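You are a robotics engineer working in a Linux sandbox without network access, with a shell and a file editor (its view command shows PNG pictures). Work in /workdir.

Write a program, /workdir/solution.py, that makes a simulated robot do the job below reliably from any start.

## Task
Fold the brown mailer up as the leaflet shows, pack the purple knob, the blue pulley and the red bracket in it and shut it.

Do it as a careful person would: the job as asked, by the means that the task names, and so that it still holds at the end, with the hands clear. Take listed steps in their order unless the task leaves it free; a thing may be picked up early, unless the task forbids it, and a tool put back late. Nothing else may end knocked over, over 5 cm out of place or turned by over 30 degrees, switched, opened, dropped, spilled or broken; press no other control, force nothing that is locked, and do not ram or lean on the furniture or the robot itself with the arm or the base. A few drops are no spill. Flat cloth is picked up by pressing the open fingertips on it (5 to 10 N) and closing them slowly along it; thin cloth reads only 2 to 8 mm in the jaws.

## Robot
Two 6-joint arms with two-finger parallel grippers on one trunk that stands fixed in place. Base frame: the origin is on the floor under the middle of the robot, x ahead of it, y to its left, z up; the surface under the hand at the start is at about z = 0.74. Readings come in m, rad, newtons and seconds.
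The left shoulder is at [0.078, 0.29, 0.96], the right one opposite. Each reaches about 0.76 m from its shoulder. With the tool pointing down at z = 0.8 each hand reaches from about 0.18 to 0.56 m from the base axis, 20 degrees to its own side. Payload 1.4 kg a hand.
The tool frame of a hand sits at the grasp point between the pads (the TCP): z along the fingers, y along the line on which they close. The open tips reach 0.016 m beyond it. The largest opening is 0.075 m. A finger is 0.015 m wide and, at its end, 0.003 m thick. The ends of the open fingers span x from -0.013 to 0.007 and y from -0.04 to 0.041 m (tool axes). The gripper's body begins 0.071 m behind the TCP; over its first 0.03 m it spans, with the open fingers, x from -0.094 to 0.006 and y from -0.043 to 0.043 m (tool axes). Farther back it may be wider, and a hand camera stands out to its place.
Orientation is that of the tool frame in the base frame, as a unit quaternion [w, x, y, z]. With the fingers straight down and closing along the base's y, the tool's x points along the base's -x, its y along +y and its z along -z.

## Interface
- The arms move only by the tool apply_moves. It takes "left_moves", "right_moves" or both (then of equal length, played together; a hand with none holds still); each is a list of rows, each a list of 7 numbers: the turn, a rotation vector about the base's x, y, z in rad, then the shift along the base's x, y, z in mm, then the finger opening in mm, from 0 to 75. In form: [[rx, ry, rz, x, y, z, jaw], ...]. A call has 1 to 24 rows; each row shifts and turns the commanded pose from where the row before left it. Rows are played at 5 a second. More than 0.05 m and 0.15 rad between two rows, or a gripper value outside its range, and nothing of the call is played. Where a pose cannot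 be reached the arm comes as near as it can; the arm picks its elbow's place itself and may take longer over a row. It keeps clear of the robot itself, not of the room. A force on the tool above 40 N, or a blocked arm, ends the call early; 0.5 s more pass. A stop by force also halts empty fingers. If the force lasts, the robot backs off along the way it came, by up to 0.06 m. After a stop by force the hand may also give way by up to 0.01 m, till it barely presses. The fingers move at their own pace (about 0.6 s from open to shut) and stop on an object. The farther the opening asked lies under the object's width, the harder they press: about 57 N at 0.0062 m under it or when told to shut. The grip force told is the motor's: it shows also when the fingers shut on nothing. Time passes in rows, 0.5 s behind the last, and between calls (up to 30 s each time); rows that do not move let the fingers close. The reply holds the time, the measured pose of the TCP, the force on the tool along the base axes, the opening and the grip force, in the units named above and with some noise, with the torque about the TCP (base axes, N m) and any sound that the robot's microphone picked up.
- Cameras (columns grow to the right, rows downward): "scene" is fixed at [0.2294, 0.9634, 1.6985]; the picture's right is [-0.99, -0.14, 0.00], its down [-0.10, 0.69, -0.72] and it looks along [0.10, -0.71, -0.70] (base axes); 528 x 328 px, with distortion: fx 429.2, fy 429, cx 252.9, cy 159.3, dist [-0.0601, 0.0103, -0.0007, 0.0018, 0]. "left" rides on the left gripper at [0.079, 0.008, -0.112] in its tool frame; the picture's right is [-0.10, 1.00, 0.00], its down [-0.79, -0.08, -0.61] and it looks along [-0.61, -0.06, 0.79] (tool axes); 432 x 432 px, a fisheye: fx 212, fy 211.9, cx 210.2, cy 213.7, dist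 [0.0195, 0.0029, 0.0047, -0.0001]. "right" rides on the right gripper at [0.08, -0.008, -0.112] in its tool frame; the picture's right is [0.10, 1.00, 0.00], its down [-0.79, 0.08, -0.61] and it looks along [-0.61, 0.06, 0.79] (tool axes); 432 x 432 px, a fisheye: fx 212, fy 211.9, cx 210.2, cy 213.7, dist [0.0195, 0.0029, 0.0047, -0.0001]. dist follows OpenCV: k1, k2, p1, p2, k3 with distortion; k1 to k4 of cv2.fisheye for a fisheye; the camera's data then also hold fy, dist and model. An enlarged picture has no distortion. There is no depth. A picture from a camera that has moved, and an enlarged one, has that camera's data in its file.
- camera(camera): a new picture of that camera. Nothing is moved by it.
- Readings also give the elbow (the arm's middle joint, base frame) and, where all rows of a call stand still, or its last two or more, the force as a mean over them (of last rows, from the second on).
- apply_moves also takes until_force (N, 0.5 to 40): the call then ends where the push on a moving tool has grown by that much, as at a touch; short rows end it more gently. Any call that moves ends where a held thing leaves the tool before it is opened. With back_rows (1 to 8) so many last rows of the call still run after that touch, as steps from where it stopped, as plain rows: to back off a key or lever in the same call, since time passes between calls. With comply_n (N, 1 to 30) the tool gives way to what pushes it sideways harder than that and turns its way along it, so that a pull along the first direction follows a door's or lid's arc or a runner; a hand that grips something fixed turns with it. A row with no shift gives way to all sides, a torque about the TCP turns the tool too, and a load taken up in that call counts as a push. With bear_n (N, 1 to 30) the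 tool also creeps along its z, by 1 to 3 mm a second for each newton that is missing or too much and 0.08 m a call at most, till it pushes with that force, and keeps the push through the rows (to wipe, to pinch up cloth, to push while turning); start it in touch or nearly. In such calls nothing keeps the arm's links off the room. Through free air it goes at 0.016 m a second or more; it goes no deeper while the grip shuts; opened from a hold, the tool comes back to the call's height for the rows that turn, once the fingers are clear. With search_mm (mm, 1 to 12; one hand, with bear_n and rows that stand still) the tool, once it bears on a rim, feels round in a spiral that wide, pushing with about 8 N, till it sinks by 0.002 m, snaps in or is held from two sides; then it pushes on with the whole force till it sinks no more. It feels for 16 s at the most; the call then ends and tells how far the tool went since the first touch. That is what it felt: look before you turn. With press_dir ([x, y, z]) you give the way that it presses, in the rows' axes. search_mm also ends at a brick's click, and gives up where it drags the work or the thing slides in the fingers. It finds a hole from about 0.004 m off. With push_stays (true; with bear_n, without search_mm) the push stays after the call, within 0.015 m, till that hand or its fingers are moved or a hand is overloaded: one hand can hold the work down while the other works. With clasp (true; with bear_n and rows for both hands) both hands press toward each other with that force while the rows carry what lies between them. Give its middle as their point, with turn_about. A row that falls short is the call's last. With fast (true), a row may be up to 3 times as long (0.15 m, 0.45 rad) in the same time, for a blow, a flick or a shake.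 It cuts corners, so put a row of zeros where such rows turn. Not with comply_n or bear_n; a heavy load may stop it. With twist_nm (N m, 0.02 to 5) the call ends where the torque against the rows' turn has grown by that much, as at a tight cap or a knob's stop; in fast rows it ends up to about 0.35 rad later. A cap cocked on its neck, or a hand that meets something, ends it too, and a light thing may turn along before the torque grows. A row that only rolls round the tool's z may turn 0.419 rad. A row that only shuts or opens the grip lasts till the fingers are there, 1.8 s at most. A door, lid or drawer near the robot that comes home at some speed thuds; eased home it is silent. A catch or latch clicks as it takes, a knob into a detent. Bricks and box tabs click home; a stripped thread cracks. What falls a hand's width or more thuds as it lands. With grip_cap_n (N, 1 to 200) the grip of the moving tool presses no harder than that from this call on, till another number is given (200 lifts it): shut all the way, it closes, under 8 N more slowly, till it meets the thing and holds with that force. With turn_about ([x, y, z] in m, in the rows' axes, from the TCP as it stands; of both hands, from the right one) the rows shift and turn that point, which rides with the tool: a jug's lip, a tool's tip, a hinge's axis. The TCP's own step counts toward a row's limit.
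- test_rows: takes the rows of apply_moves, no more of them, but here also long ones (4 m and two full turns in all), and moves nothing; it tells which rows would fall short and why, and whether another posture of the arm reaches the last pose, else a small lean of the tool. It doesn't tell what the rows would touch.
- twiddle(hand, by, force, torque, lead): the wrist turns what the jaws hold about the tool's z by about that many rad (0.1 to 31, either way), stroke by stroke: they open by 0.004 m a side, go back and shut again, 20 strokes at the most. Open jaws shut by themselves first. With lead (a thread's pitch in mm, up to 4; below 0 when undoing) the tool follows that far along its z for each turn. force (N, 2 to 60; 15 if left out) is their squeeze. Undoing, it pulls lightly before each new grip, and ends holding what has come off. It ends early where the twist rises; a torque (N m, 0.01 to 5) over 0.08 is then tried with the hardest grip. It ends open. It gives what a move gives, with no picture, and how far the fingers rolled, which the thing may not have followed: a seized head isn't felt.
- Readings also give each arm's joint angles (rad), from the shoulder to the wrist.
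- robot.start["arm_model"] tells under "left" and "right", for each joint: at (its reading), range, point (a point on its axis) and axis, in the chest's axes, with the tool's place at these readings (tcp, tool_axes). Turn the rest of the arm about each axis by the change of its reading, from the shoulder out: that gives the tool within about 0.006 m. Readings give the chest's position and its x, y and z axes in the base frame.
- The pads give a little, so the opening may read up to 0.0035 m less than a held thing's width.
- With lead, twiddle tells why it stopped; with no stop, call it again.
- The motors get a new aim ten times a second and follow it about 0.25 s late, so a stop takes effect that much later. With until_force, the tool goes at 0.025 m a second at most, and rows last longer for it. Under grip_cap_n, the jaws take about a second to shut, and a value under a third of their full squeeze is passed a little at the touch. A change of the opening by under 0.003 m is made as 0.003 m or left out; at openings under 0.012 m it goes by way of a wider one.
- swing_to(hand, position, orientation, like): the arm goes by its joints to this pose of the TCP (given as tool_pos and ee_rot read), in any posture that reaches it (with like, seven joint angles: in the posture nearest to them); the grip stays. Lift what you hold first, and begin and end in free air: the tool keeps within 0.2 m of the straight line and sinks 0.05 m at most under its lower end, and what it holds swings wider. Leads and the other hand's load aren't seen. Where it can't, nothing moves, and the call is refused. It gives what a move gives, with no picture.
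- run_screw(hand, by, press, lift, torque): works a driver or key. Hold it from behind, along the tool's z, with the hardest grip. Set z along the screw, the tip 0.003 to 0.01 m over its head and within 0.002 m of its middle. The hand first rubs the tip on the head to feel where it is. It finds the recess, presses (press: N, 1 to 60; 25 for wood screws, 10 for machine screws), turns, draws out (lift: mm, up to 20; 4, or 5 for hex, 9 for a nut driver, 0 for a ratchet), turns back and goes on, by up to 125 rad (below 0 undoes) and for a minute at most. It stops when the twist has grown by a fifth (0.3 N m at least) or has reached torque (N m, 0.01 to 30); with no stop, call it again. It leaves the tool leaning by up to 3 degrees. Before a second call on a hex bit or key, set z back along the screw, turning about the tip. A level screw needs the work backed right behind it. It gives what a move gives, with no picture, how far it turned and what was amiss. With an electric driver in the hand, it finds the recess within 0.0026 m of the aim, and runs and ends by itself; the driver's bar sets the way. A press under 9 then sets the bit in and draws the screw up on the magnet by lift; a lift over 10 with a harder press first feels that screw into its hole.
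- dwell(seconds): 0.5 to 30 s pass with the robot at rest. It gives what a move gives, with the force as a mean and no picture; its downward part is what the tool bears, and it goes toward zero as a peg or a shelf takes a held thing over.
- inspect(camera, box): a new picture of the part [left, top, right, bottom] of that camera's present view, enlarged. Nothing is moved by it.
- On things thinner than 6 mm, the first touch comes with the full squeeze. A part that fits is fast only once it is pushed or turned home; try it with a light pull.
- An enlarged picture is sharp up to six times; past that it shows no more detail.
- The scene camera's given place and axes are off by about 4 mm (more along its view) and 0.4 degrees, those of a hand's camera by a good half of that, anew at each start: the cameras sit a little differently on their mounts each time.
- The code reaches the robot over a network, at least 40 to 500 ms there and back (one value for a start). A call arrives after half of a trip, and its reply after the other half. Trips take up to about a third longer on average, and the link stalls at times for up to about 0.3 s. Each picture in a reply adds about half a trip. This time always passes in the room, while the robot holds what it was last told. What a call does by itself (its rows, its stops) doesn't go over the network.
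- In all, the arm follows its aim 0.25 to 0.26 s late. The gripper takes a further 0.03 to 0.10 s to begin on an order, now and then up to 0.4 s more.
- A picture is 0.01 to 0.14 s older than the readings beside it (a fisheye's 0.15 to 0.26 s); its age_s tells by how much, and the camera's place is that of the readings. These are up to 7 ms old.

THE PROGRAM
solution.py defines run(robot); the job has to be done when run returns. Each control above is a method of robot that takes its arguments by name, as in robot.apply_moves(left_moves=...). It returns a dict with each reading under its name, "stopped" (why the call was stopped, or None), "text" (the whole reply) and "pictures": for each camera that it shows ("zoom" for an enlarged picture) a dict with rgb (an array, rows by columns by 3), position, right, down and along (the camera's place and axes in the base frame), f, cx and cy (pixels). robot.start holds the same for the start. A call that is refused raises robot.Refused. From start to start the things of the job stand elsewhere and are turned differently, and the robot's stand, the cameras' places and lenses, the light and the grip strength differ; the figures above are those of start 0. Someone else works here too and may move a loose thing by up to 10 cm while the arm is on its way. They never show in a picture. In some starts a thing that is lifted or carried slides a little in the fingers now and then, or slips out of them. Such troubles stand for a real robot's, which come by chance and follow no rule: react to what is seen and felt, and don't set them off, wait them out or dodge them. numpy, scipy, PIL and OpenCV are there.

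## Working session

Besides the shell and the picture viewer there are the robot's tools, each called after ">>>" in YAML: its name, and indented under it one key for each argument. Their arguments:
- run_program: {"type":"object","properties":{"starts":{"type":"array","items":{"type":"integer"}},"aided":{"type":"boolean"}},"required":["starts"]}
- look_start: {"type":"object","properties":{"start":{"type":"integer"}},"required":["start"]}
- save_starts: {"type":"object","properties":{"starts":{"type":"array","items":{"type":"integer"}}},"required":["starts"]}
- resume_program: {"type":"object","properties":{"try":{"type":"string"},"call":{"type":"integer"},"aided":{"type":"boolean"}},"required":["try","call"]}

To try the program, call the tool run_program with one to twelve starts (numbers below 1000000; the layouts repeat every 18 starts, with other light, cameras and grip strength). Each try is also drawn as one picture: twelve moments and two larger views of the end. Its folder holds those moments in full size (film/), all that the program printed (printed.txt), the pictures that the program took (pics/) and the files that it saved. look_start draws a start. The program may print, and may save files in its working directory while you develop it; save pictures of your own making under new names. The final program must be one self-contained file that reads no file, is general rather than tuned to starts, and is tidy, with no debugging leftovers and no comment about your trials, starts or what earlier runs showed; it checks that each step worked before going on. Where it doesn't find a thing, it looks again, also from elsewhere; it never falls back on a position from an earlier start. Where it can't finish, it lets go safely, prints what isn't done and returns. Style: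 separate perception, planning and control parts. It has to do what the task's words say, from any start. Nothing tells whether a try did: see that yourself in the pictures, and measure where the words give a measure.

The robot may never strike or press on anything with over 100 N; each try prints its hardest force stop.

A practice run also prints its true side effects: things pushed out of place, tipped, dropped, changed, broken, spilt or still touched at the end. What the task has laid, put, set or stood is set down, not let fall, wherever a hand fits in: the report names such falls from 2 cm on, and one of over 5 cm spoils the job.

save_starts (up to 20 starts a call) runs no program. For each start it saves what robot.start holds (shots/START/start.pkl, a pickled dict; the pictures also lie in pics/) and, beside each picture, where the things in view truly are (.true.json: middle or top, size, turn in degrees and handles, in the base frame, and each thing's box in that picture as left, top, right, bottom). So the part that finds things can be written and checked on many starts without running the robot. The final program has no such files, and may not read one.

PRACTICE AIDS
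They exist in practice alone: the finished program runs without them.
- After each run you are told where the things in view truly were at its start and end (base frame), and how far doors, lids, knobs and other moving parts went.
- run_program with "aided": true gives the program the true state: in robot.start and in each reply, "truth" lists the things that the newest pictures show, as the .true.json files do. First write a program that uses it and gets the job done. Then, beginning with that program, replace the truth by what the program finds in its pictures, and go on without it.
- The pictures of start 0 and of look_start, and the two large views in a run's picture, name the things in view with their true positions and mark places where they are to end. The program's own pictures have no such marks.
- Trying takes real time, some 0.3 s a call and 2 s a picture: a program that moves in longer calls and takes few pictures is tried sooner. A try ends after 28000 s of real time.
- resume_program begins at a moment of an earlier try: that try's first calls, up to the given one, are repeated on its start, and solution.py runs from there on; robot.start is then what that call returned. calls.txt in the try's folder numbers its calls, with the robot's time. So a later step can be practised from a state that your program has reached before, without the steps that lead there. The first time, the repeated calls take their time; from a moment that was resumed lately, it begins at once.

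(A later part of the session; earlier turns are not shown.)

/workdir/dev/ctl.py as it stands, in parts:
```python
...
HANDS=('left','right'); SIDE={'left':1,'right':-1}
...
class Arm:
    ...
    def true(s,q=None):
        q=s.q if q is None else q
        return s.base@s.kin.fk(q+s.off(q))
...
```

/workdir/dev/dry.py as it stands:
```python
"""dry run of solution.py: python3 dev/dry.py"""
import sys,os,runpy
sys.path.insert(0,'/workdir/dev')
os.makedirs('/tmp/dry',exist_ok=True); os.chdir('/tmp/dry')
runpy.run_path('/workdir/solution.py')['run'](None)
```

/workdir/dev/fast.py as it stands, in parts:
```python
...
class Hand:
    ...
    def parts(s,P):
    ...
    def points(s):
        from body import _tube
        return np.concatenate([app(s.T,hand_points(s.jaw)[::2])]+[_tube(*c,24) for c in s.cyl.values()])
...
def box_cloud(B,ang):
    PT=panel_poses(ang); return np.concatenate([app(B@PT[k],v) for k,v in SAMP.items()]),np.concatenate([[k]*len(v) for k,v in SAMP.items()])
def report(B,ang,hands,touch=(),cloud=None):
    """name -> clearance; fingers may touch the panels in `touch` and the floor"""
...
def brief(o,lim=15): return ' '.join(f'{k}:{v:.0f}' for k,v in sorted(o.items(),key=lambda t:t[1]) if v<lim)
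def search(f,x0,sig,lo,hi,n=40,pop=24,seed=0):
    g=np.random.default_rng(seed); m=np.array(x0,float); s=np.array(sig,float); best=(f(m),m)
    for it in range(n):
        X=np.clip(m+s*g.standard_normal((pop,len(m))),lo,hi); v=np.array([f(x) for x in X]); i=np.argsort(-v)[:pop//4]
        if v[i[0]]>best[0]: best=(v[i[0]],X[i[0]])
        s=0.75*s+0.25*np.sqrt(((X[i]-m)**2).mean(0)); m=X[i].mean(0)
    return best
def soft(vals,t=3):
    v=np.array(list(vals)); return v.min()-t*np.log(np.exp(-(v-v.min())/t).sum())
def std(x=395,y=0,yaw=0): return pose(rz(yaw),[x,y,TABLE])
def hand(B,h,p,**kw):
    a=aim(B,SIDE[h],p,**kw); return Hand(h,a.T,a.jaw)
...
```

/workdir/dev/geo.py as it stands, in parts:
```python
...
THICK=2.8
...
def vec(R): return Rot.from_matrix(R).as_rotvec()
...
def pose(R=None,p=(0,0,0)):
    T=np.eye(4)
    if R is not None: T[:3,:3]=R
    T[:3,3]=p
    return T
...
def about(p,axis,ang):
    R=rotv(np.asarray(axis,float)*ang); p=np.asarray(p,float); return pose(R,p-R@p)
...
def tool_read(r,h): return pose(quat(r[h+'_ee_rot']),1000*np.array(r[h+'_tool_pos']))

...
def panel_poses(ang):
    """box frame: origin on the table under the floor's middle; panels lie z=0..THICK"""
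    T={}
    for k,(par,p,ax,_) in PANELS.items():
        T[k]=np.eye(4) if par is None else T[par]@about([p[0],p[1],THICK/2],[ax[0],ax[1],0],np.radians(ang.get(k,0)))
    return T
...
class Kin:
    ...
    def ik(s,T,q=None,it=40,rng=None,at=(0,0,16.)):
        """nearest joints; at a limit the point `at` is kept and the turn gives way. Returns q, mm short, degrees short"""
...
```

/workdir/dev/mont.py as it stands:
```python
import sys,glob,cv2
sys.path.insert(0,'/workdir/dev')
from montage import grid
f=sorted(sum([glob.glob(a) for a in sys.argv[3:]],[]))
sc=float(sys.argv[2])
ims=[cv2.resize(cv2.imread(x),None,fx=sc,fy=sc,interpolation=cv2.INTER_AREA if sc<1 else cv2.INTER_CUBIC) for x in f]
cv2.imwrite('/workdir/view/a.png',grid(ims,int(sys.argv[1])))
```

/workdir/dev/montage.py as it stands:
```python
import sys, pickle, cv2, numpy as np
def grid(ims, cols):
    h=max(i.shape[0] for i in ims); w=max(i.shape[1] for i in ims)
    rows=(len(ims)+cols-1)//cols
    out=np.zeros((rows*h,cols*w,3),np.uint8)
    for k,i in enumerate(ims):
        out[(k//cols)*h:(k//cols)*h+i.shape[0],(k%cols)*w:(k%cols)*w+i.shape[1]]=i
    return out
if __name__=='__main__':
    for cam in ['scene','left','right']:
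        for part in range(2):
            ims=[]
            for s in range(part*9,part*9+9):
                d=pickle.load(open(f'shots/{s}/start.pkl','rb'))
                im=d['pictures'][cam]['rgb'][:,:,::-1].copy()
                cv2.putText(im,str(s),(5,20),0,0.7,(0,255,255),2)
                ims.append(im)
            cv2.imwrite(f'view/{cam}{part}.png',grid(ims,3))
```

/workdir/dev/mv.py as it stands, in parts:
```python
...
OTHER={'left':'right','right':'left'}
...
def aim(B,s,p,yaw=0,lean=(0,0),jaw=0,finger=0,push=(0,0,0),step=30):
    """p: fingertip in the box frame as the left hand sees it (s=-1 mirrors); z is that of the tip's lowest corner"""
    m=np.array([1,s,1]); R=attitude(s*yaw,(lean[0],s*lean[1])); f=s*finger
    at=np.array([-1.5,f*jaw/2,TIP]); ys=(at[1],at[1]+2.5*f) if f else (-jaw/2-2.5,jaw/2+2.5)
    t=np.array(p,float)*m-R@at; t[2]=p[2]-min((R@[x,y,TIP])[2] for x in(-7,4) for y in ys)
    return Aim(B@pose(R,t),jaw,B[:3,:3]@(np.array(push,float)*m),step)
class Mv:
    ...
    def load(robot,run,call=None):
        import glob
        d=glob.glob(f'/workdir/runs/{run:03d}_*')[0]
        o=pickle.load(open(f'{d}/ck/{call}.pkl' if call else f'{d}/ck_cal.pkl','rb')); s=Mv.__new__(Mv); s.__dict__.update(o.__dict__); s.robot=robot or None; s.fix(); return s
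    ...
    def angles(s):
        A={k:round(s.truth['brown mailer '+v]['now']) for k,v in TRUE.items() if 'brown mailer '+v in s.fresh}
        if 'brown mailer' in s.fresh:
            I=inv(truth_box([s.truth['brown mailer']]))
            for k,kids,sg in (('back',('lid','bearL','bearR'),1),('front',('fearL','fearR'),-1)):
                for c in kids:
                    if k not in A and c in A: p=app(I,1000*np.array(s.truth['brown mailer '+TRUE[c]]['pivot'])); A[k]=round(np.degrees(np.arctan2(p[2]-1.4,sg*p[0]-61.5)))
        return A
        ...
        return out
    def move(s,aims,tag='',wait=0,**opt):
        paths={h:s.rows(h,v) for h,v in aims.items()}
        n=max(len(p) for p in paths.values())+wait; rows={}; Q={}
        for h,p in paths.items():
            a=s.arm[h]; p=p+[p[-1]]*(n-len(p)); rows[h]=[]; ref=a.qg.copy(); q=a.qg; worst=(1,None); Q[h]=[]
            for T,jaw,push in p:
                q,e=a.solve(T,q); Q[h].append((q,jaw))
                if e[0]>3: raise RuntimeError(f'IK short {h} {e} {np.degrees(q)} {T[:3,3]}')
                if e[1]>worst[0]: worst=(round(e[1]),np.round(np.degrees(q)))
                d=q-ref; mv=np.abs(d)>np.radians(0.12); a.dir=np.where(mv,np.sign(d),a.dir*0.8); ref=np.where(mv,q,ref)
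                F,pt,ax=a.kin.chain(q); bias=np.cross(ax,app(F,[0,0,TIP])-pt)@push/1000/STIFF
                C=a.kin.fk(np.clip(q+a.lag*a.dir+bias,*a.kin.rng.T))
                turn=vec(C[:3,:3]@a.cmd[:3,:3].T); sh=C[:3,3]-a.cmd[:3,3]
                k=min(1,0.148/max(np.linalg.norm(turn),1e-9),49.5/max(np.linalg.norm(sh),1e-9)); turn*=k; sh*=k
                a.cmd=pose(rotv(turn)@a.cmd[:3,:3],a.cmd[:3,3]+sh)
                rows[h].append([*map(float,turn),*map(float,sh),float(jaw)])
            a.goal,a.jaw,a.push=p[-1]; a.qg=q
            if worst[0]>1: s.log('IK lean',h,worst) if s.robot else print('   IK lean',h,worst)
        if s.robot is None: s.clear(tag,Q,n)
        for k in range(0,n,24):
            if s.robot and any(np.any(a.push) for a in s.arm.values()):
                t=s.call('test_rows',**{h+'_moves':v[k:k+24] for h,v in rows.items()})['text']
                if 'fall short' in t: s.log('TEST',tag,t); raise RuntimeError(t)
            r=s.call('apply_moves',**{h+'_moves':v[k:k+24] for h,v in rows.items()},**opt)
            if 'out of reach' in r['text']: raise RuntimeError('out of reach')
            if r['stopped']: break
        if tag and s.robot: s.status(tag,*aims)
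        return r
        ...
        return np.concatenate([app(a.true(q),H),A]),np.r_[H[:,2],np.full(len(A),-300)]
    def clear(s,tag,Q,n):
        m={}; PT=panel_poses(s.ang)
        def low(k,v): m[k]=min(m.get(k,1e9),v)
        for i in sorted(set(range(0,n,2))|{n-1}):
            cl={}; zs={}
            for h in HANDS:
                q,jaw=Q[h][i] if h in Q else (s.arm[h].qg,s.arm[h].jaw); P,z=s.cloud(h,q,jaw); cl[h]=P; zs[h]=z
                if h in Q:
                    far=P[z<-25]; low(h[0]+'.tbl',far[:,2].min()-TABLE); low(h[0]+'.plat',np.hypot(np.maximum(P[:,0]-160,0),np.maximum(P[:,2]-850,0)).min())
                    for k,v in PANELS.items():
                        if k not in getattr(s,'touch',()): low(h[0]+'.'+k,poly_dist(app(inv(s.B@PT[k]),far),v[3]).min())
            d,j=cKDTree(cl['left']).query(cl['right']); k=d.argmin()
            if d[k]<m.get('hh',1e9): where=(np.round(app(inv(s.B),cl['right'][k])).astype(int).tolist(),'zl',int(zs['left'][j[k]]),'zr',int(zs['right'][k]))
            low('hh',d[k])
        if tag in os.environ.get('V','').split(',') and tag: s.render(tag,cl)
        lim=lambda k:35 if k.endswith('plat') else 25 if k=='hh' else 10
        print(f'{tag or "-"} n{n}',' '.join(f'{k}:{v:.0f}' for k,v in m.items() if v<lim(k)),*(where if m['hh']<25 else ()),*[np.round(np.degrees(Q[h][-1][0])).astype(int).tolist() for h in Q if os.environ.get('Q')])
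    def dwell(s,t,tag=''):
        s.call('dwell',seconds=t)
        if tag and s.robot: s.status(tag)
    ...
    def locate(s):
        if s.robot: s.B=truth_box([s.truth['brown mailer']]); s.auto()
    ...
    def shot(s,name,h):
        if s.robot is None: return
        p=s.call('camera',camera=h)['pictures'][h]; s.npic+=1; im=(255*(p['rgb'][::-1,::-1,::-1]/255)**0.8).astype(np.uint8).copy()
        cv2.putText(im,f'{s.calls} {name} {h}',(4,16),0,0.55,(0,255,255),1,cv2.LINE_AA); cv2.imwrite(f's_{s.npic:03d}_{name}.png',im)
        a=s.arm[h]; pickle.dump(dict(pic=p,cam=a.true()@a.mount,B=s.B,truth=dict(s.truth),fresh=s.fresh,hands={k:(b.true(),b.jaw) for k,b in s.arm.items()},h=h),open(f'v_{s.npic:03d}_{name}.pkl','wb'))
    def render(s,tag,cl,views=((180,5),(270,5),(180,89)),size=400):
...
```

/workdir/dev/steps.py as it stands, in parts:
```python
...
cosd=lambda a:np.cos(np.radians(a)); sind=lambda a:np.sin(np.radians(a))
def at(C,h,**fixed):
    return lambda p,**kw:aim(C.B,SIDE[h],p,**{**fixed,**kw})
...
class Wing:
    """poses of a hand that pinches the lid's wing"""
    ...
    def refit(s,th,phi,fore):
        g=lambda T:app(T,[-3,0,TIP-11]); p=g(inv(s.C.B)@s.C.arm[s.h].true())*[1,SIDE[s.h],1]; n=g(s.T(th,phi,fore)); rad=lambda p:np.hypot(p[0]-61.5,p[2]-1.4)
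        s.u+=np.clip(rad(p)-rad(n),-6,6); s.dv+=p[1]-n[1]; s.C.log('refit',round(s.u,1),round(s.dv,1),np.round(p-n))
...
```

```bash
cd /workdir; R=$(ls -d runs/*|tail -1); cat $R/log.txt; python3 dev/mont.py 3 0.75 "$R/s_*.png"
```

```text
[32 t46] ready l:e(-2,1,-1) F(-1,0,1) r:e(-0,-7,-1) F(-2,-3,22) wingL=22 box(-1,-0,0) 
[34 t49] pinch l:e(-3,-2,1) F(-0,2,0) w2.2 wingL=33 box(0,0,0) 
[36 t54] 98 l:e(4,1,1) F(3,1,-1) w2.2 back=92 lid=5 wingL=11 box(-1,-0,0) 
[38 t57] 55 l:e(-0,4,-3) F(-4,0,2) r(2,-0,0) w2.2 back=50 wingL=19 box(-1,-0,0) 
[39 t58] off r:e(-1,-1,0) F(-0,0,-2)  box(0,-3,1) tilt1
[40 t60] moved l:e(-7,-1,-7) F(-2,-1,-0) r(-0,2,0) w2.2 back=48 wingL=15 box(25,-6,10) 
[40 t60] refit 179.9 4.6 [ 7.  5. -7.]
[42 t63] hold r:e(-1,-6,-1) F(-2,-3,24)  box(0,0,0) 
[44 t68] pitch l:e(-1,-2,-0) F(2,-1,-3) w2.2 front=50 back=46 lid=-3 wingL=9 box(-22,0,1) tilt51
[46 t70] off r:e(-1,-1,-0) F(3,3,-1) front=28 back=52 lid=1 wingL=7 box(-29,2,3) tilt40
[47 t74] down l:e(1,1,-1) F(-5,-1,1) w2.2 front=24 wingL=11 box(24,-21,10) tilt1
[47 t74] refit 179.2 6.7 [ 0.  2. -1.]
[49 t78] hold r:e(-2,-5,-1) F(-3,-2,24)  box(2,-0,2) 
[51 t80] 94 l:e(3,-3,2) F(7,-4,-2) w2.2 back=88 lid=5 wingL=3 box(2,-0,2) 
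[53 t84] !!  {'the right forearm leant on something, up to 5 N': ''}
[53 t84] off l:e(2,-1,1) F(2,1,5) w2.2 r:e(-1,-1,-2) F(-2,2,-1) back=85 lid=10 wingL=1 box(0,0,4) 
[55 t86] 108 l:e(-6,-4,5) F(2,1,6) r(-2,1,-1) w2.2 back=96 wingL=-6 box(-4,-5,7) 
[57 t87] 122 l:e(-5,-6,8) F(-0,2,8) r(-2,0,-1) w2.2 back=108 wingL=-4 box(-7,-4,4) 
[59 t88] 137 l:e(-4,-9,7) F(-1,-1,8) r(-2,-0,-2) w2.2 back=130 lid=0 wingL=-2 box(-1,-7,2) 
[61 t90] 150 l:e(-2,-9,12) F(0,-1,7) r(-3,-1,-2) w2.2 back=137 lid=5 bearL=-2 wingL=0 box(-1,-6,2) 
[63 t97] held  bearL=-5 back=139 box(-1,-6,2) 
[64 t100] 87 l:e(4,-9,10) F(-4,1,1) r(-2,-1,-1) w2.2 back=88 lid=0 bearL=-1 wingL=-5 box(9,-7,4) tilt2
[65 t102] free l:e(1,1,-0) F(-1,0,-1) wingL=5 back=80 box(9,-7,4) 
```

View /workdir/view/a.png

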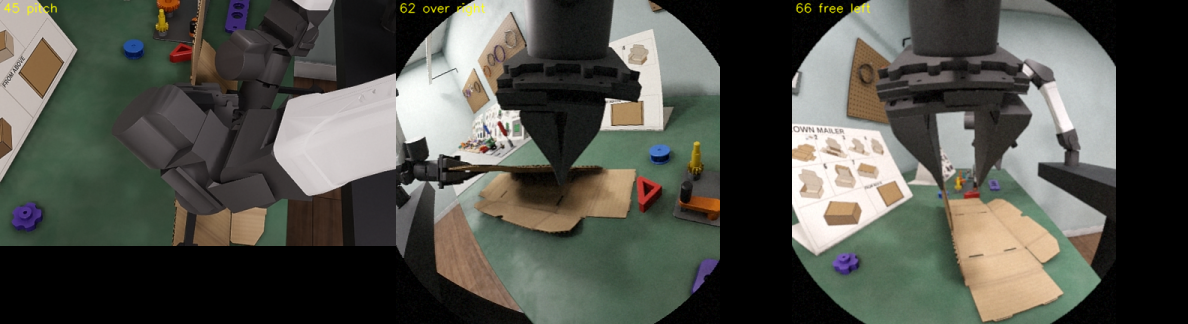

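```bash
cd /workdir; python3 - <<'EOF'
s=open('dev/mv.py').read()
a=s.index("    def clear(s,tag,Q,n):"); b=s.index("    def dwell(s,t,tag=''):")
s=s[:a]+'''    def clear(s,tag,Q,n,ang):
        from fast import Hand,report,brief
        m={}; old=dict(s.ang)
        for i in sorted(set(range(0,n,2))|{n-1}):
            A={**old,**{k:old.get(k,0)+(v-old.get(k,0))*(i+1)/n for k,v in ang.items()}}
            HS=[Hand(h,s.arm[h].true(q),jaw) for h in HANDS for q,jaw in [Q[h][i] if h in Q else (s.arm[h].qg,s.arm[h].jaw)]]
            B=s.B@about([-61.5,0,THICK/2],[0,-1,0],np.radians(A.get('pitch',0))); A['front']=A.get('front',0)
            for k,v in report(B,A,HS,touch=getattr(s,'touch',())).items():
                if v<m.get(k,(1e9,))[0] and not(k[1]=='.' and {'l':'left','r':'right'}[k[0]] not in Q and '/' not in k): m[k]=(v,i)
        if tag in os.environ.get('V','').split(',') and tag:
            s.ang=A; s.render(tag,{H.h:H.points() for H in HS})
        best={}
        for k,(v,i) in sorted(m.items(),key=lambda t:t[1][0]):
            g=k[:2]+k.split('/')[-1] if '/' in k else k[:2] if k[:2]=='hh' else k
            if v<(16 if k[:2]=='hh' else 6 if 'joint' in k else 10): best.setdefault(g,f'{k}:{v:.0f}@{i}')
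        if best or os.environ.get('Q'): print(f'{tag or "-"} n{n}',*best.values(),*[np.round(np.degrees(Q[h][-1][0])).astype(int).tolist() for h in Q if os.environ.get('Q')])
'''+s[b:]
s=s.replace("def move(s,aims,tag='',wait=0,**opt):","def move(s,aims,tag='',wait=0,ang={},**opt):").replace("if s.robot is None: s.clear(tag,Q,n)","if s.robot is None: s.clear(tag,Q,n,ang)\n        s.ang={**s.ang,**ang}")
open('dev/mv.py','w').write(s)
EOF
cat > dev/st2.py <<'EOF'
from steps import *
def back_rest(C,g,h='left'):
    o=OTHER[h]; C.touch=('wingL','lid'); fl=at(C,o,yaw=-30,lean=(-22,25)); fw=at(C,o,yaw=-30,lean=(-15,25))
    C.ang=dict(back=50,wingL=18); C.touch=('wingL','lid','front')
    C.move({h:[g(50,18,15,10),g(45,15,18,25),g(42,12,22,40),g(42,10,24,52)]},'pitch',wait=6,ang=dict(back=42,pitch=52,front=52))
    C.move({h:[g(44,12,22,40),g(47,15,18,26)]},'26',ang=dict(back=47,pitch=26,front=26))
    C.move({o:[fw((-88,0,THICK)),fw((-88,0,45))]},'off')
    C.move({h:[g(50,18,15,10),g(52,18,15)]},'down',ang=dict(back=52,pitch=0,front=24))
    C.locate(); g.refit(52,18,15); C.touch=('wingL','lid')
    C.move({o:[fl((-35,0,45)),fl((-35,0,15)),fl((-35,0,THICK),step=10),fl((-35,0,THICK),push=(0,0,-20))]},'hold')
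    C.move({h:[g(75,12,25),g(94,4,38,push=(0,0,-3))]},'94',ang=dict(back=94,wingL=4))
    C.move({h:[g(96,4,39,push=(0,0,-6))],o:[fl((-35,0,THICK)),fl((-42,0,20)),fl((-85,0,45)),at(C,o,yaw=-20,lean=(-15,30))((-100,190,110))]},'off')
    for th,l in ((122,-5),(150,-10)): C.move({h:[g(th-14,0,44,lid=l+2,push=(0,0,-6)),g(th,0,44,lid=l,push=(0,0,-6))]},str(th),ang=dict(back=th,lid=l,wingL=0))
    C.dwell(6,'held')
    C.move({h:[g(125,0,44,lid=-5,push=(0,0,-4)),g(105,0,44,lid=-4,push=(0,0,-2)),g(88,0,44,lid=-3)]},'87',ang=dict(back=88,lid=-3))
    T=g(88,0,44,lid=-3,jaw=30); C.move({h:[T,T,T._replace(T=T.T@pose(None,[0,0,-70]))]},'free',ang=dict(back=82,lid=0))
def front3(C,h='left',V=22,top=152):
    o=OTHER[h]; C.touch=('front',); v=30; C.locate()
    H=lambda z,back=None,**k:at(C,o,yaw=-92,lean=(-13,41))((25,24,z),push=(0,0,0) if back is None else (-back,0,-V),**k)
    f=lambda u,z,push=(0,0,0),t=22,s=22,step=30:at(C,h,yaw=-90,finger=-1,jaw=26,lean=(-t,s))((u,v,z),push=push,step=step)
    far=at(C,o,yaw=-80,lean=(-13,38))((-20,90,100)); f0=at(C,h,yaw=-60,lean=(-8,15),jaw=26)
    C.move({h:[f0((-30,200,140)),f0((-125,110,100)),f(-130,70),f(-130,40),f(-127,9,step=10)],o:[far,far,far,H(75),H(20),H(THICK,step=10),H(THICK,0)]},'seat')
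    def g(a,load=1):
        d=np.array([-cosd(a),sind(a)]); n=np.array([sind(a),cosd(a)]); t=np.interp(a,[90,145],[22,32]); pad=np.array([-sind(t),cosd(t)])
        tip=58.5*d-1.4*n-13*pad if a<90-t else 45.5*d-1.4*n; F=load*4*(np.array([cosd(t),sind(t)]) if a<90-t else n)
        return f(-61.5+tip[0],1.4+tip[1]-1.5,(F[0],0,F[1]),t=t,s=np.interp(a,[40,110],[22,42]),step=9),H(THICK,F[0])
    def go(angles,tag,load=1):
        P=[g(a,load) for a in angles]; C.move({h:[p[0] for p in P],o:[p[1] for p in P]},tag,ang=dict(front=angles[-1]))
    go([24,32,40],'40'); go([48,56,64],'64'); go([72,80,90],'90'); go([100,110,120],'120'); go([128,136,144,top],'over')
    C.shot('over',o); C.dwell(6,'held'); go([140,125,110],'110',0.5)
    C.move({h:[f(-66,46,s=35),f(-73,50,s=30),f(-73,80,s=30)],o:[H(THICK,0),H(THICK,0),H(THICK,0),H(30)]},'free',ang=dict(front=85)); C.shot('free',h)
EOF
cat > solution.py <<'EOF'
import sys; sys.path.insert(0,'/workdir/dev')
from st2 import *
def run(robot):
    C=Mv.load(robot,38,42); g=Wing(C,'left',179.9); g.dv=4.6; back_rest(C,g); front3(C)
EOF
python3 dev/dry.py
```

```text
off n5 r.plat:8@0
off n14 r.plat:7@6
64 n3 hh.f+:12@2
90 n3 hh.f+:12@0
120 n3 r.rail-/front:0@2
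over n4 r.rail-/front:4@0 hh.f+:14@3
110 n6 r.rail-/front:-1@4 hh.f+:15@0
free n7 r.rail-/front:6@0 hh.f+:12@2
```

```bash
cd /workdir/dev; cat > /tmp/o1.py <<'EOF'
import sys; sys.path.insert(0,'/workdir/dev')
from fast import *
from steps import cosd,sind
lever=float(sys.argv[1]); Bs=[std(400,y) for y in (-30,50)]
st=[30,70,112,148]
CL={(a,j):box_cloud(B,dict(back=81,lid=0,front=a)) for a in st for j,B in enumerate(Bs)}
def ev(x):
    vp,sp,te,uh,vh,yh,lu,lv,s0=x; o={}
    for j,B in enumerate(Bs):
      H=hand(B,'right',(uh,vh,3),yaw=yh,lean=(lu,lv))
      for a in st:
        t=np.interp(a,[60,145],[22,te]); cl=CL[a,j]; r=46
        P=hand(B,'left',(-61.5-r*cosd(a),vp,r*sind(a)),yaw=-90,finger=-1,jaw=24,lean=(-t,np.interp(a,[30,100],[s0,sp])))
        for k,v in report(B,None,[P,H],touch=['front'],cloud=cl).items(): o[f'{j}:{a}{k}']=v+(6 if 'lid' in k or 'tuck' in k else -5 if 'hh' in k else 0)
        if a>140: p=H.parts(cl[0][cl[1]=='front']); o[f'{j}hold/front']=min(p[k].min() for k in('f+','f-'))+4
    return o
def f(x): return soft(ev(x).values())-0.5*max(0,abs(x[0]+x[4])-lever)
b=search(f,[35,38,30,28,lever-35,-90,-10,35,30],[8,6,6,6,8,20,8,8,8],[24,0,-10,-10,-40,-130,-45,-10,0],[80,42,36,50,80,120,30,42,42],n=20,pop=24)
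print(lever,round(b[0],1),np.round(b[1]),brief(ev(b[1]),14))
EOF
python3 /tmp/o1.py 60 & python3 /tmp/o1.py 80; wait
```

```text
80.0 5.0 [ 31.  41.  34.  36.  49. -95. -16.  31.  35.] 0:112r.rail-/front:10 1:112r.rail-/front:10 0:112r.palm/front:12 1:112r.palm/front:12
60.0 3.8 [  29.   41.   32.   37.   29. -102.  -13.   39.   31.] 0:148hh.f+:11 1:148hh.f+:11 1:112r.rail-/front:12 0:112r.rail-/front:12 0:148hh.f-:14 1:148hh.f-:14
```

```bash
cd /workdir; sed -i 's/yaw=-92,lean=(-13,41))((25,24,z)/yaw=-100,lean=(-14,36))((36,38,z)/; s/s=np.interp(a,\[40,110\],\[22,42\])/s=np.interp(a,[30,100],[30,41])/; s/t=22,s=22,step=30/t=22,s=30,step=30/; s/jaw=26,lean=(-t,s)/jaw=24,lean=(-t,s)/' dev/st2.py; python3 dev/dry.py
```

```text
off n5 r.plat:8@0
off n14 r.plat:7@6
seat n24 r.rail+/wingR:7@20
40 n4 r.rail+/wingR:7@0
64 n3 r.rail+/wingR:7@0
90 n3 r.rail+/wingR:7@0
120 n3 r.rail-/front:5@2 r.rail+/wingR:7@0
over n4 r.rail-/front:2@0 r.rail+/wingR:7@0
110 n6 r.rail-/front:2@2 r.rail+/wingR:7@0
free n7 r.rail+/wingR:7@0
```

>>> resume_program:
  try: "038_start13"
  call: 42
  aided: true

```text
start 13: the program ran to its end; ended at 131 s after 37 calls; force stops 0; side effects: none; picture: runs/039_start13/film.png
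truly, at the start (base frame, m): brown mailer middle [0.369, -0.002, 0.741], turned -97.0 degrees; purple knob middle [0.638, 0.151, 0.75], turned -125.0 degrees; brown mailer inside top [0.373, -0.003, 0.743], turned -97.0 degrees; blue pulley middle [0.572, -0.274, 0.75], turned 41.0 degrees; red bracket middle [0.464, -0.272, 0.75], turned 70.0 degrees; brown mailer left front ear middle [0.296, 0.13, 0.741], turned to -0.0 degrees (shut 90.0, open 0.0); brown mailer front wall middle [0.28, 0.009, 0.741], turned to 0.0 degrees (shut 90.0, open 0.0); bearing plate middle [0.37, -0.47, 0.744], turned -90.0 degrees; brown mailer left outer wall middle [0.385, 0.124, 0.741], turned to 0.0 degrees (shut 90.0, open 0.0); brown mailer left wall top middle [0.389, 0.157, 0.741], turned to 0.0 degrees (shut 90.0, open 0.0); brown mailer left inner wall middle [0.393, 0.188, 0.741], turned to 0.0 degrees (shut 90.0, open 0.0); spacer tube middle [0.456, -0.502, 0.763], turned -90.0 degrees; spacer tube middle [0.456, -0.45, 0.763], turned -90.0 degrees; brown mailer left back ear middle [0.473, 0.108, 0.741], turned to 0.0 degrees (shut 90.0, open 0.0); brown mailer right front ear middle [0.266, -0.113, 0.741], turned to -0.0 degrees (shut 90.0, open 0.0); brown mailer back wall middle [0.459, -0.013, 0.741], turned to -0.0 degrees (shut 90.0, open 0.0)
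truly, at the end (base frame, m): brown mailer middle [0.451, -0.023, 0.741], turned -91.0 degrees; purple knob middle [0.638, 0.151, 0.75], turned -125.0 degrees; brown mailer inside top [0.455, -0.023, 0.743], turned -91.0 degrees; blue pulley middle [0.572, -0.274, 0.75], turned 41.0 degrees; red bracket middle [0.464, -0.272, 0.75], turned 70.0 degrees; brown mailer right outer wall middle [0.448, -0.15, 0.742], turned to 0.5 degrees (shut 90.0, open 0.0); brown mailer front wall middle [0.365, -0.021, 0.757], turned to 33.2 degrees (shut 90.0, open 0.0); brown mailer back wall middle [0.521, -0.024, 0.769], turned to 73.1 degrees (shut 90.0, open 0.0); brown mailer right back ear middle [0.518, -0.147, 0.768], turned to -1.1 degrees (shut 90.0, open 0.0); brown mailer right wall top middle [0.447, -0.183, 0.742], turned to 0.0 degrees (shut 90.0, open 0.0); brown mailer right front ear middle [0.363, -0.143, 0.757], turned to 0.3 degrees (shut 90.0, open 0.0); brown mailer right lid wing middle [0.544, -0.133, 0.856], turned to 0.1 degrees (shut 90.0, open 0.0); brown mailer lid middle [0.546, -0.025, 0.854], turned to 0.3 degrees (shut 90.0, open 0.0); brown mailer right inner wall middle [0.446, -0.214, 0.742], turned to -0.0 degrees (shut 90.0, open 0.0); brown mailer left front ear middle [0.369, 0.101, 0.757], turned to 0.9 degrees (shut 90.0, open 0.0); brown mailer left outer wall middle [0.454, 0.105, 0.742], turned to 0.1 degrees (shut 90.0, open 0.0)
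truly, parts that move: brown mailer left front ear turns from 90 (shut) to 0 (open) degrees: -0 at the start, -0 to 1.1 on the way, 0.9 at the end; brown mailer front wall turns from 90 (shut) to 0 (open) degrees: 0 at the start, 0 to 55.5 on the way, 33.2 at the end; brown mailer left outer wall turns from 90 (shut) to 0 (open) degrees: 0 at the start, 0 to 1.4 on the way, 0.1 at the end; brown mailer left wall top turns from 90 (shut) to 0 (open) degrees: 0 at the start, -0.1 to 0 on the way, -0.1 at the end; brown mailer left inner wall turns from 90 (shut) to 0 (open) degrees: 0 at the start, -0.1 to 0 on the way, -0.1 at the end; brown mailer left back ear turns from 90 (shut) to 0 (open) degrees: 0 at the start, -5.7 to 0 on the way, -1.1 at the end; brown mailer right front ear turns from 90 (shut) to 0 (open) degrees: -0 at the start, -0 to 0.3 on the way, 0.3 at the end; brown mailer back wall turns from 90 (shut) to 0 (open) degrees: -0 at the start, -0 to 138.3 on the way, 73.1 at the end
```

```bash
cd /workdir; R=$(ls -d runs/*|tail -1); cat $R/log.txt; python3 dev/mont.py 3 0.75 "$R/s_*.png"
```

```text
[44 t68] pitch l:e(-1,-3,-0) F(3,-0,-2) w2.2 front=50 back=46 lid=-4 wingL=9 box(-22,0,0) tilt51
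[46 t70] 26 l:e(1,1,-8) F(-5,-3,-0) r(2,-1,1) w2.2 front=21 back=52 lid=2 wingL=16 box(-3,1,1) tilt21
[47 t72] off r:e(2,1,2) F(-1,-0,-3) back=50 box(-5,-1,1) tilt22
[48 t74] down l:e(-1,1,-1) F(-4,0,1) w2.2 wingL=13 box(14,-15,7) tilt1
[48 t74] refit 179.7 5.7 [ 0.  1. -1.]
[50 t77] hold r:e(-2,-5,-1) F(-4,-2,24)  box(2,-0,1) 
[52 t80] 94 l:e(1,-2,1) F(6,-1,1) w2.2 back=91 wingL=3 box(2,-0,1) 
[54 t84] off l:e(1,-2,1) F(2,1,5) w2.2 r:e(-0,-2,-0) F(-3,1,-2) lid=4 box(1,-0,1) 
[56 t86] 122 l:e(-5,-6,7) F(1,0,8) r(-2,0,-1) w2.2 back=110 lid=8 wingL=-3 box(-6,-5,4) 
[58 t88] 150 l:e(-1,-9,11) F(1,-0,8) r(-2,-1,-2) w2.2 back=137 lid=5 bearL=-2 wingL=0 box(2,-7,2) 
[59 t94] held  bearL=-6 box(2,-7,2) 
[60 t97] 87 l:e(5,-8,9) F(-5,-0,0) r(-2,-1,-1) w2.2 back=86 lid=0 bearL=-1 wingL=-4 outerR=2 front=33 box(8,-6,3) tilt2
[61 t100] free l:e(0,1,1) F(0,0,-2) front=21 wingL=6 back=79 box(8,-6,3) 
[63 t106] seat l:e(0,2,0) F(0,0,1) r:e(-6,-5,-3) F(-5,-2,25) front=14 box(0,0,0) 
[65 t108] 40 l:e(6,-3,4) F(-2,-6,-5) r:e(-11,-7,-9) F(-3,-1,24) r(-2,2,-0) front=43 box(0,0,0) 
[67 t109] 64 l:e(1,4,-3) F(-4,-2,-3) r:e(-8,-6,-6) F(-2,-1,24) r(-2,2,-0) front=55 back=77 outerR=0 box(5,2,-2) 
[69 t111] !! stopped in row 3 (right hand): the arm was blocked (hand on something outside); the commanded pose is now the measured one {'stopped in row 3 (right hand)': 'the arm was blocked (hand on something outside); the commanded pose is now the measured one'}
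[69 t111] 90 l:e(0,0,0) F(-2,0,-0) r:e(0,0,0) F(4,1,1) front=42 back=74 box(19,4,-5) tilt4
[71 t114] !! stopped in row 6 (right hand): the arm was blocked (hand on something outside); the commanded pose is now the measured one {'stopped in row 6 (right hand)': 'the arm was blocked (hand on something outside); the commanded pose is now the measured one'}
[71 t114] 120 l:e(0,0,0) F(-1,-0,-0) r:e(0,0,0) F(1,-0,2) front=47 box(29,2,-10) tilt2
[73 t117] !! stopped in row 7 (right hand): the arm was blocked (hand on something outside); the commanded pose is now the measured one {'stopped in row 7 (right hand)': 'the arm was blocked (hand on something outside); the commanded pose is now the measured one'}
[73 t117] over l:e(0,0,0) F(-1,-0,1) r:e(0,0,0) F(2,1,1)  box(40,1,-12) tilt3
[75 t124] held  front=45 box(40,1,-12) tilt3
[77 t127] !! stopped in row 8 (right hand): the arm was blocked (hand on something outside); the commanded pose is now the measured one {'stopped in row 8 (right hand)': 'the arm was blocked (hand on something outside); the commanded pose is now the measured one'}
[77 t127] 110 l:e(0,0,0) F(-0,1,-0) r:e(0,0,0) F(1,1,2)  box(43,1,-13) 
[78 t130] free l:e(3,-5,6) F(1,1,-0) r:e(-8,-6,-9) F(1,-1,-2) r(-2,2,-0) front=33 box(35,-1,-14) 
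```

View /workdir/view/a.png

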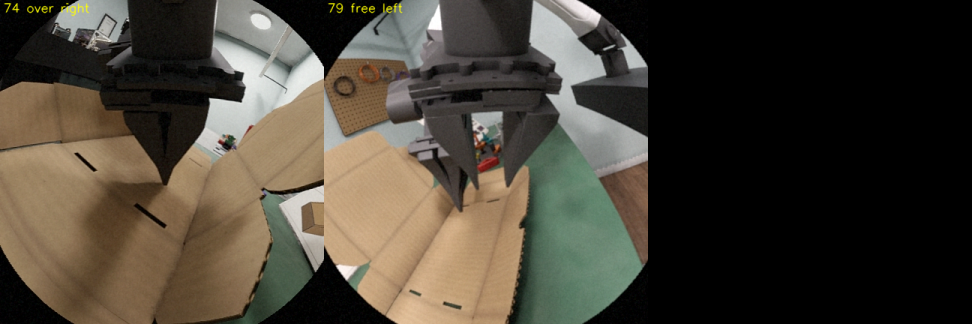

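```bash
cd /workdir/dev; cat > /tmp/a.py <<'EOF'
import sys,glob; sys.path.insert(0,'/workdir/dev')
from mv import *
for run,calls in ((39,(42,50,63,65,67,68,70)),(37,(55,)),(36,(55,)),(33,(58,)),(32,(63,65,67))):
  for c in calls:
    try: C=Mv.load(None,run,c)
    except Exception as e: continue
    a=C.arm['right']; T=tool_read(C.r,'right'); print(run,c,np.round(a.cmd[:3,3]-T[:3,3]),round(np.linalg.norm(a.cmd[:3,3]-T[:3,3])),round(np.linalg.norm(vec(a.cmd[:3,:3]@T[:3,:3].T)),3),np.round(np.degrees(a.kin.ik(a.cmd,a.q)[0]-a.q),1))
EOF
python3 /tmp/a.py; tail -22 ../runs/039_start13/calls.txt | cut -c1-220 | head -14
```

```text
39 50 [-56. -51. -50.] 91 0.282 [-0.1  6.3  2.8  6.7  4.1 -0.8]
39 63 [-73. -51. -69.] 113 0.338 [0.1 7.4 3.9 6.  7.3 1.3]
39 65 [-99. -55. -65.] 131 0.43 [ 0.5  7.4  4.3 10.9  6.2  2.3]
39 67 [-102.  -56.  -67.] 134 0.439 [ 0.4  7.5  4.7 11.   6.2  2.3]
39 68 [-104.  -57.  -67.] 136 0.448 [ 0.5  7.5  4.7 11.4  6.1  2.4]
39 70 [-115.  -65.  -70.] 150 0.507 [ 0.7  6.8  5.5 14.1  8.1  2.8]
37 55 [-76. -59. -66.] 116 0.375 [0.2 7.5 3.3 8.6 8.1 1. ]
36 55 [-68. -53. -63.] 107 0.339 [0.2 7.  2.9 7.7 7.1 0.8]
33 58 [-92. -40. -63.] 118 0.369 [1.7 7.3 3.9 8.8 3.6 1.5]
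32 63 [-61. -40. -70.] 101 0.265 [ 0.6  8.4  3.8  2.   5.5 -0. ]
32 65 [-56. -37. -63.] 92 0.234 [ 0.1  8.2  3.8  0.3  5.6 -0.3]
32 67 [-56. -37. -63.] 92 0.234 [ 0.2  8.1  3.8  0.4  5.8 -0.5]
58 87.7 s apply_moves
59 94.5 s dwell
60 97.4 s apply_moves
61 100.0 s apply_moves
62 100.3 s test_rows
63 105.9 s apply_moves
64 106.1 s test_rows
65 107.7 s apply_moves
66 107.9 s test_rows
67 109.2 s apply_moves
68 109.5 s test_rows
69 111.4 s apply_moves
70 111.6 s test_rows
71 114.1 s apply_moves
```

```bash
cd /workdir
cd dev; cat > /tmp/o2.py <<'EOF'
import sys; sys.path.insert(0,'/workdir/dev')
from fast import *
from steps import *
g=Wing(None,'left')
for th,phi,lid in ((40,8,0),(55,15,0),(95,5,0),(120,0,-5),(150,0,-10)):
  for fore in (20,27,34):
    out=[]
    for B in (std(390,-50),std(390,10),std(390,70)):
        H=Hand('left',B@g.T(th,phi,fore,lid=lid),0); o=report(B,dict(back=th,lid=lid,wingL=phi),[H],touch=['wingL','lid']); k=min(o,key=o.get); out.append(f'{k}:{o[k]:.0f}')
    P=app(inv(B),H.points()); print(th,fore,' | '.join(out),'q',np.round(H.q),'zlow',P[P[:,1]>230,2].min().round(),'vmax(z<140)',P[P[:,2]<140,1].max().round())
print()
for y in (-70,-10,50):
  B=std(390,y)
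  for vg,sl in ((30,10),(55,20),(65,30)):
    G=inv(panel_poses(dict(front=90))['front'])@aim(np.eye(4),1,(-61.5,vg,28),yaw=-90,lean=(0,sl)).T; out=[]
    for be,fr,J in ((35,0,60),(20,45,0),(0,90,0),(0,115,0)):
        Bt=B@about([61.5,0,1.4],[0,1,0],np.radians(be)); A=dict(front=fr,back=80)
        H=Hand('left',Bt@panel_poses(A)['front']@G,J); o=report(Bt,A,[H],touch=['front']); k=min(o,key=o.get); out.append(f'{k}:{o[k]:.0f}')
    print(y,vg,sl,' | '.join(out))
EOF
python3 /tmp/o2.py
```

```text
40 20 l.joint:-10 | l.joint:-18 | l.joint:-26 q [ -4.  90.  14. 113.  23. -76.] zlow 45.0 vmax(z<140) 300.0
40 27 l.joint:-25 | l.joint:-28 | l.joint:-33 q [ -2.  89.  14. 115.  29. -77.] zlow 57.0 vmax(z<140) 295.0
40 34 l.joint:-37 | l.joint:-38 | l.joint:-40 q [ -1.  88.  14. 117.  35. -77.] zlow 69.0 vmax(z<140) 296.0
55 20 l.joint:25 | l.joint:23 | l.joint:21 q [ -4.  60.  61.  67.  25. -61.] zlow 68.0 vmax(z<140) 288.0
55 27 l.joint:22 | l.joint:19 | l.joint:10 q [ -2.  64.  50.  78.  31. -64.] zlow 84.0 vmax(z<140) 292.0
55 34 l.joint:9 | l.joint:8 | l.joint:-1 q [ -0.  71.  34.  89.  37. -65.] zlow 100.0 vmax(z<140) 294.0
95 20 l.joint:26 | l.joint:20 | l.joint:18 q [ -6.  31. 111.  35.  20. -92.] zlow 64.0 vmax(z<140) 290.0
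95 27 l.joint:32 | l.joint:27 | l.joint:25 q [ -4.  28. 112.  33.  27. -87.] zlow 82.0 vmax(z<140) 295.0
95 34 l.f+/tuck:31 | l.f+/tuck:31 | l.f+/tuck:31 q [ -1.  25. 112.  33.  34. -83.] zlow 100.0 vmax(z<140) 296.0
120 20 l.joint:28 | l.joint:20 | l.joint:7 q [  -7.   24.  129.   22.   18. -111.] zlow 49.0 vmax(z<140) 289.0
120 27 l.joint:35 | l.joint:29 | l.joint:18 q [  -5.   18.  134.   12.   25. -100.] zlow 65.0 vmax(z<140) 293.0
120 34 l.f+/tuck:31 | l.f+/tuck:31 | l.joint:25 q [ -2.  13. 137.   7.  33. -93.] zlow 82.0 vmax(z<140) 295.0
150 20 l.joint:-4 | l.joint:8 | l.joint:2 q [ -10.   30.  155.  -30.   14. -116.] zlow 17.0 vmax(z<140) 303.0
150 27 l.joint:0 | l.joint:7 | l.joint:13 q [  -7.   28.  162.  -50.   22. -101.] zlow 29.0 vmax(z<140) 293.0
150 34 l.joint:6 | l.joint:8 | l.joint:8 q [ -3.  26. 167. -60.  32. -93.] zlow 41.0 vmax(z<140) 295.0

-70 30 10 l.plat:31 | l.rail+/front:42 | l.rail+/front:42 | l.j5/lid:-13
-70 55 20 l.plat:25 | l.f+/fearL:24 | l.f+/fearL:24 | l.j5/lid:-13
-70 65 30 l.plat:20 | l.f+/fearL:9 | l.f+/fearL:9 | l.j5/lid:-14
-10 30 10 l.plat:31 | l.rail+/front:42 | l.rail+/front:42 | l.j5/tuck:-15
-10 55 20 l.joint:23 | l.f+/fearL:24 | l.f+/fearL:24 | l.j5/tuck:-18
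-10 65 30 l.joint:13 | l.f+/fearL:9 | l.f+/fearL:9 | l.j5/lid:-13
50 30 10 l.joint:24 | l.joint:42 | l.rail+/front:42 | l.j5/lid:-18
50 55 20 l.joint:10 | l.f+/fearL:24 | l.f+/fearL:24 | l.j5/tuck:-18
50 65 30 l.joint:2 | l.f+/fearL:9 | l.f+/fearL:9 | l.j5/wingL:-16
```

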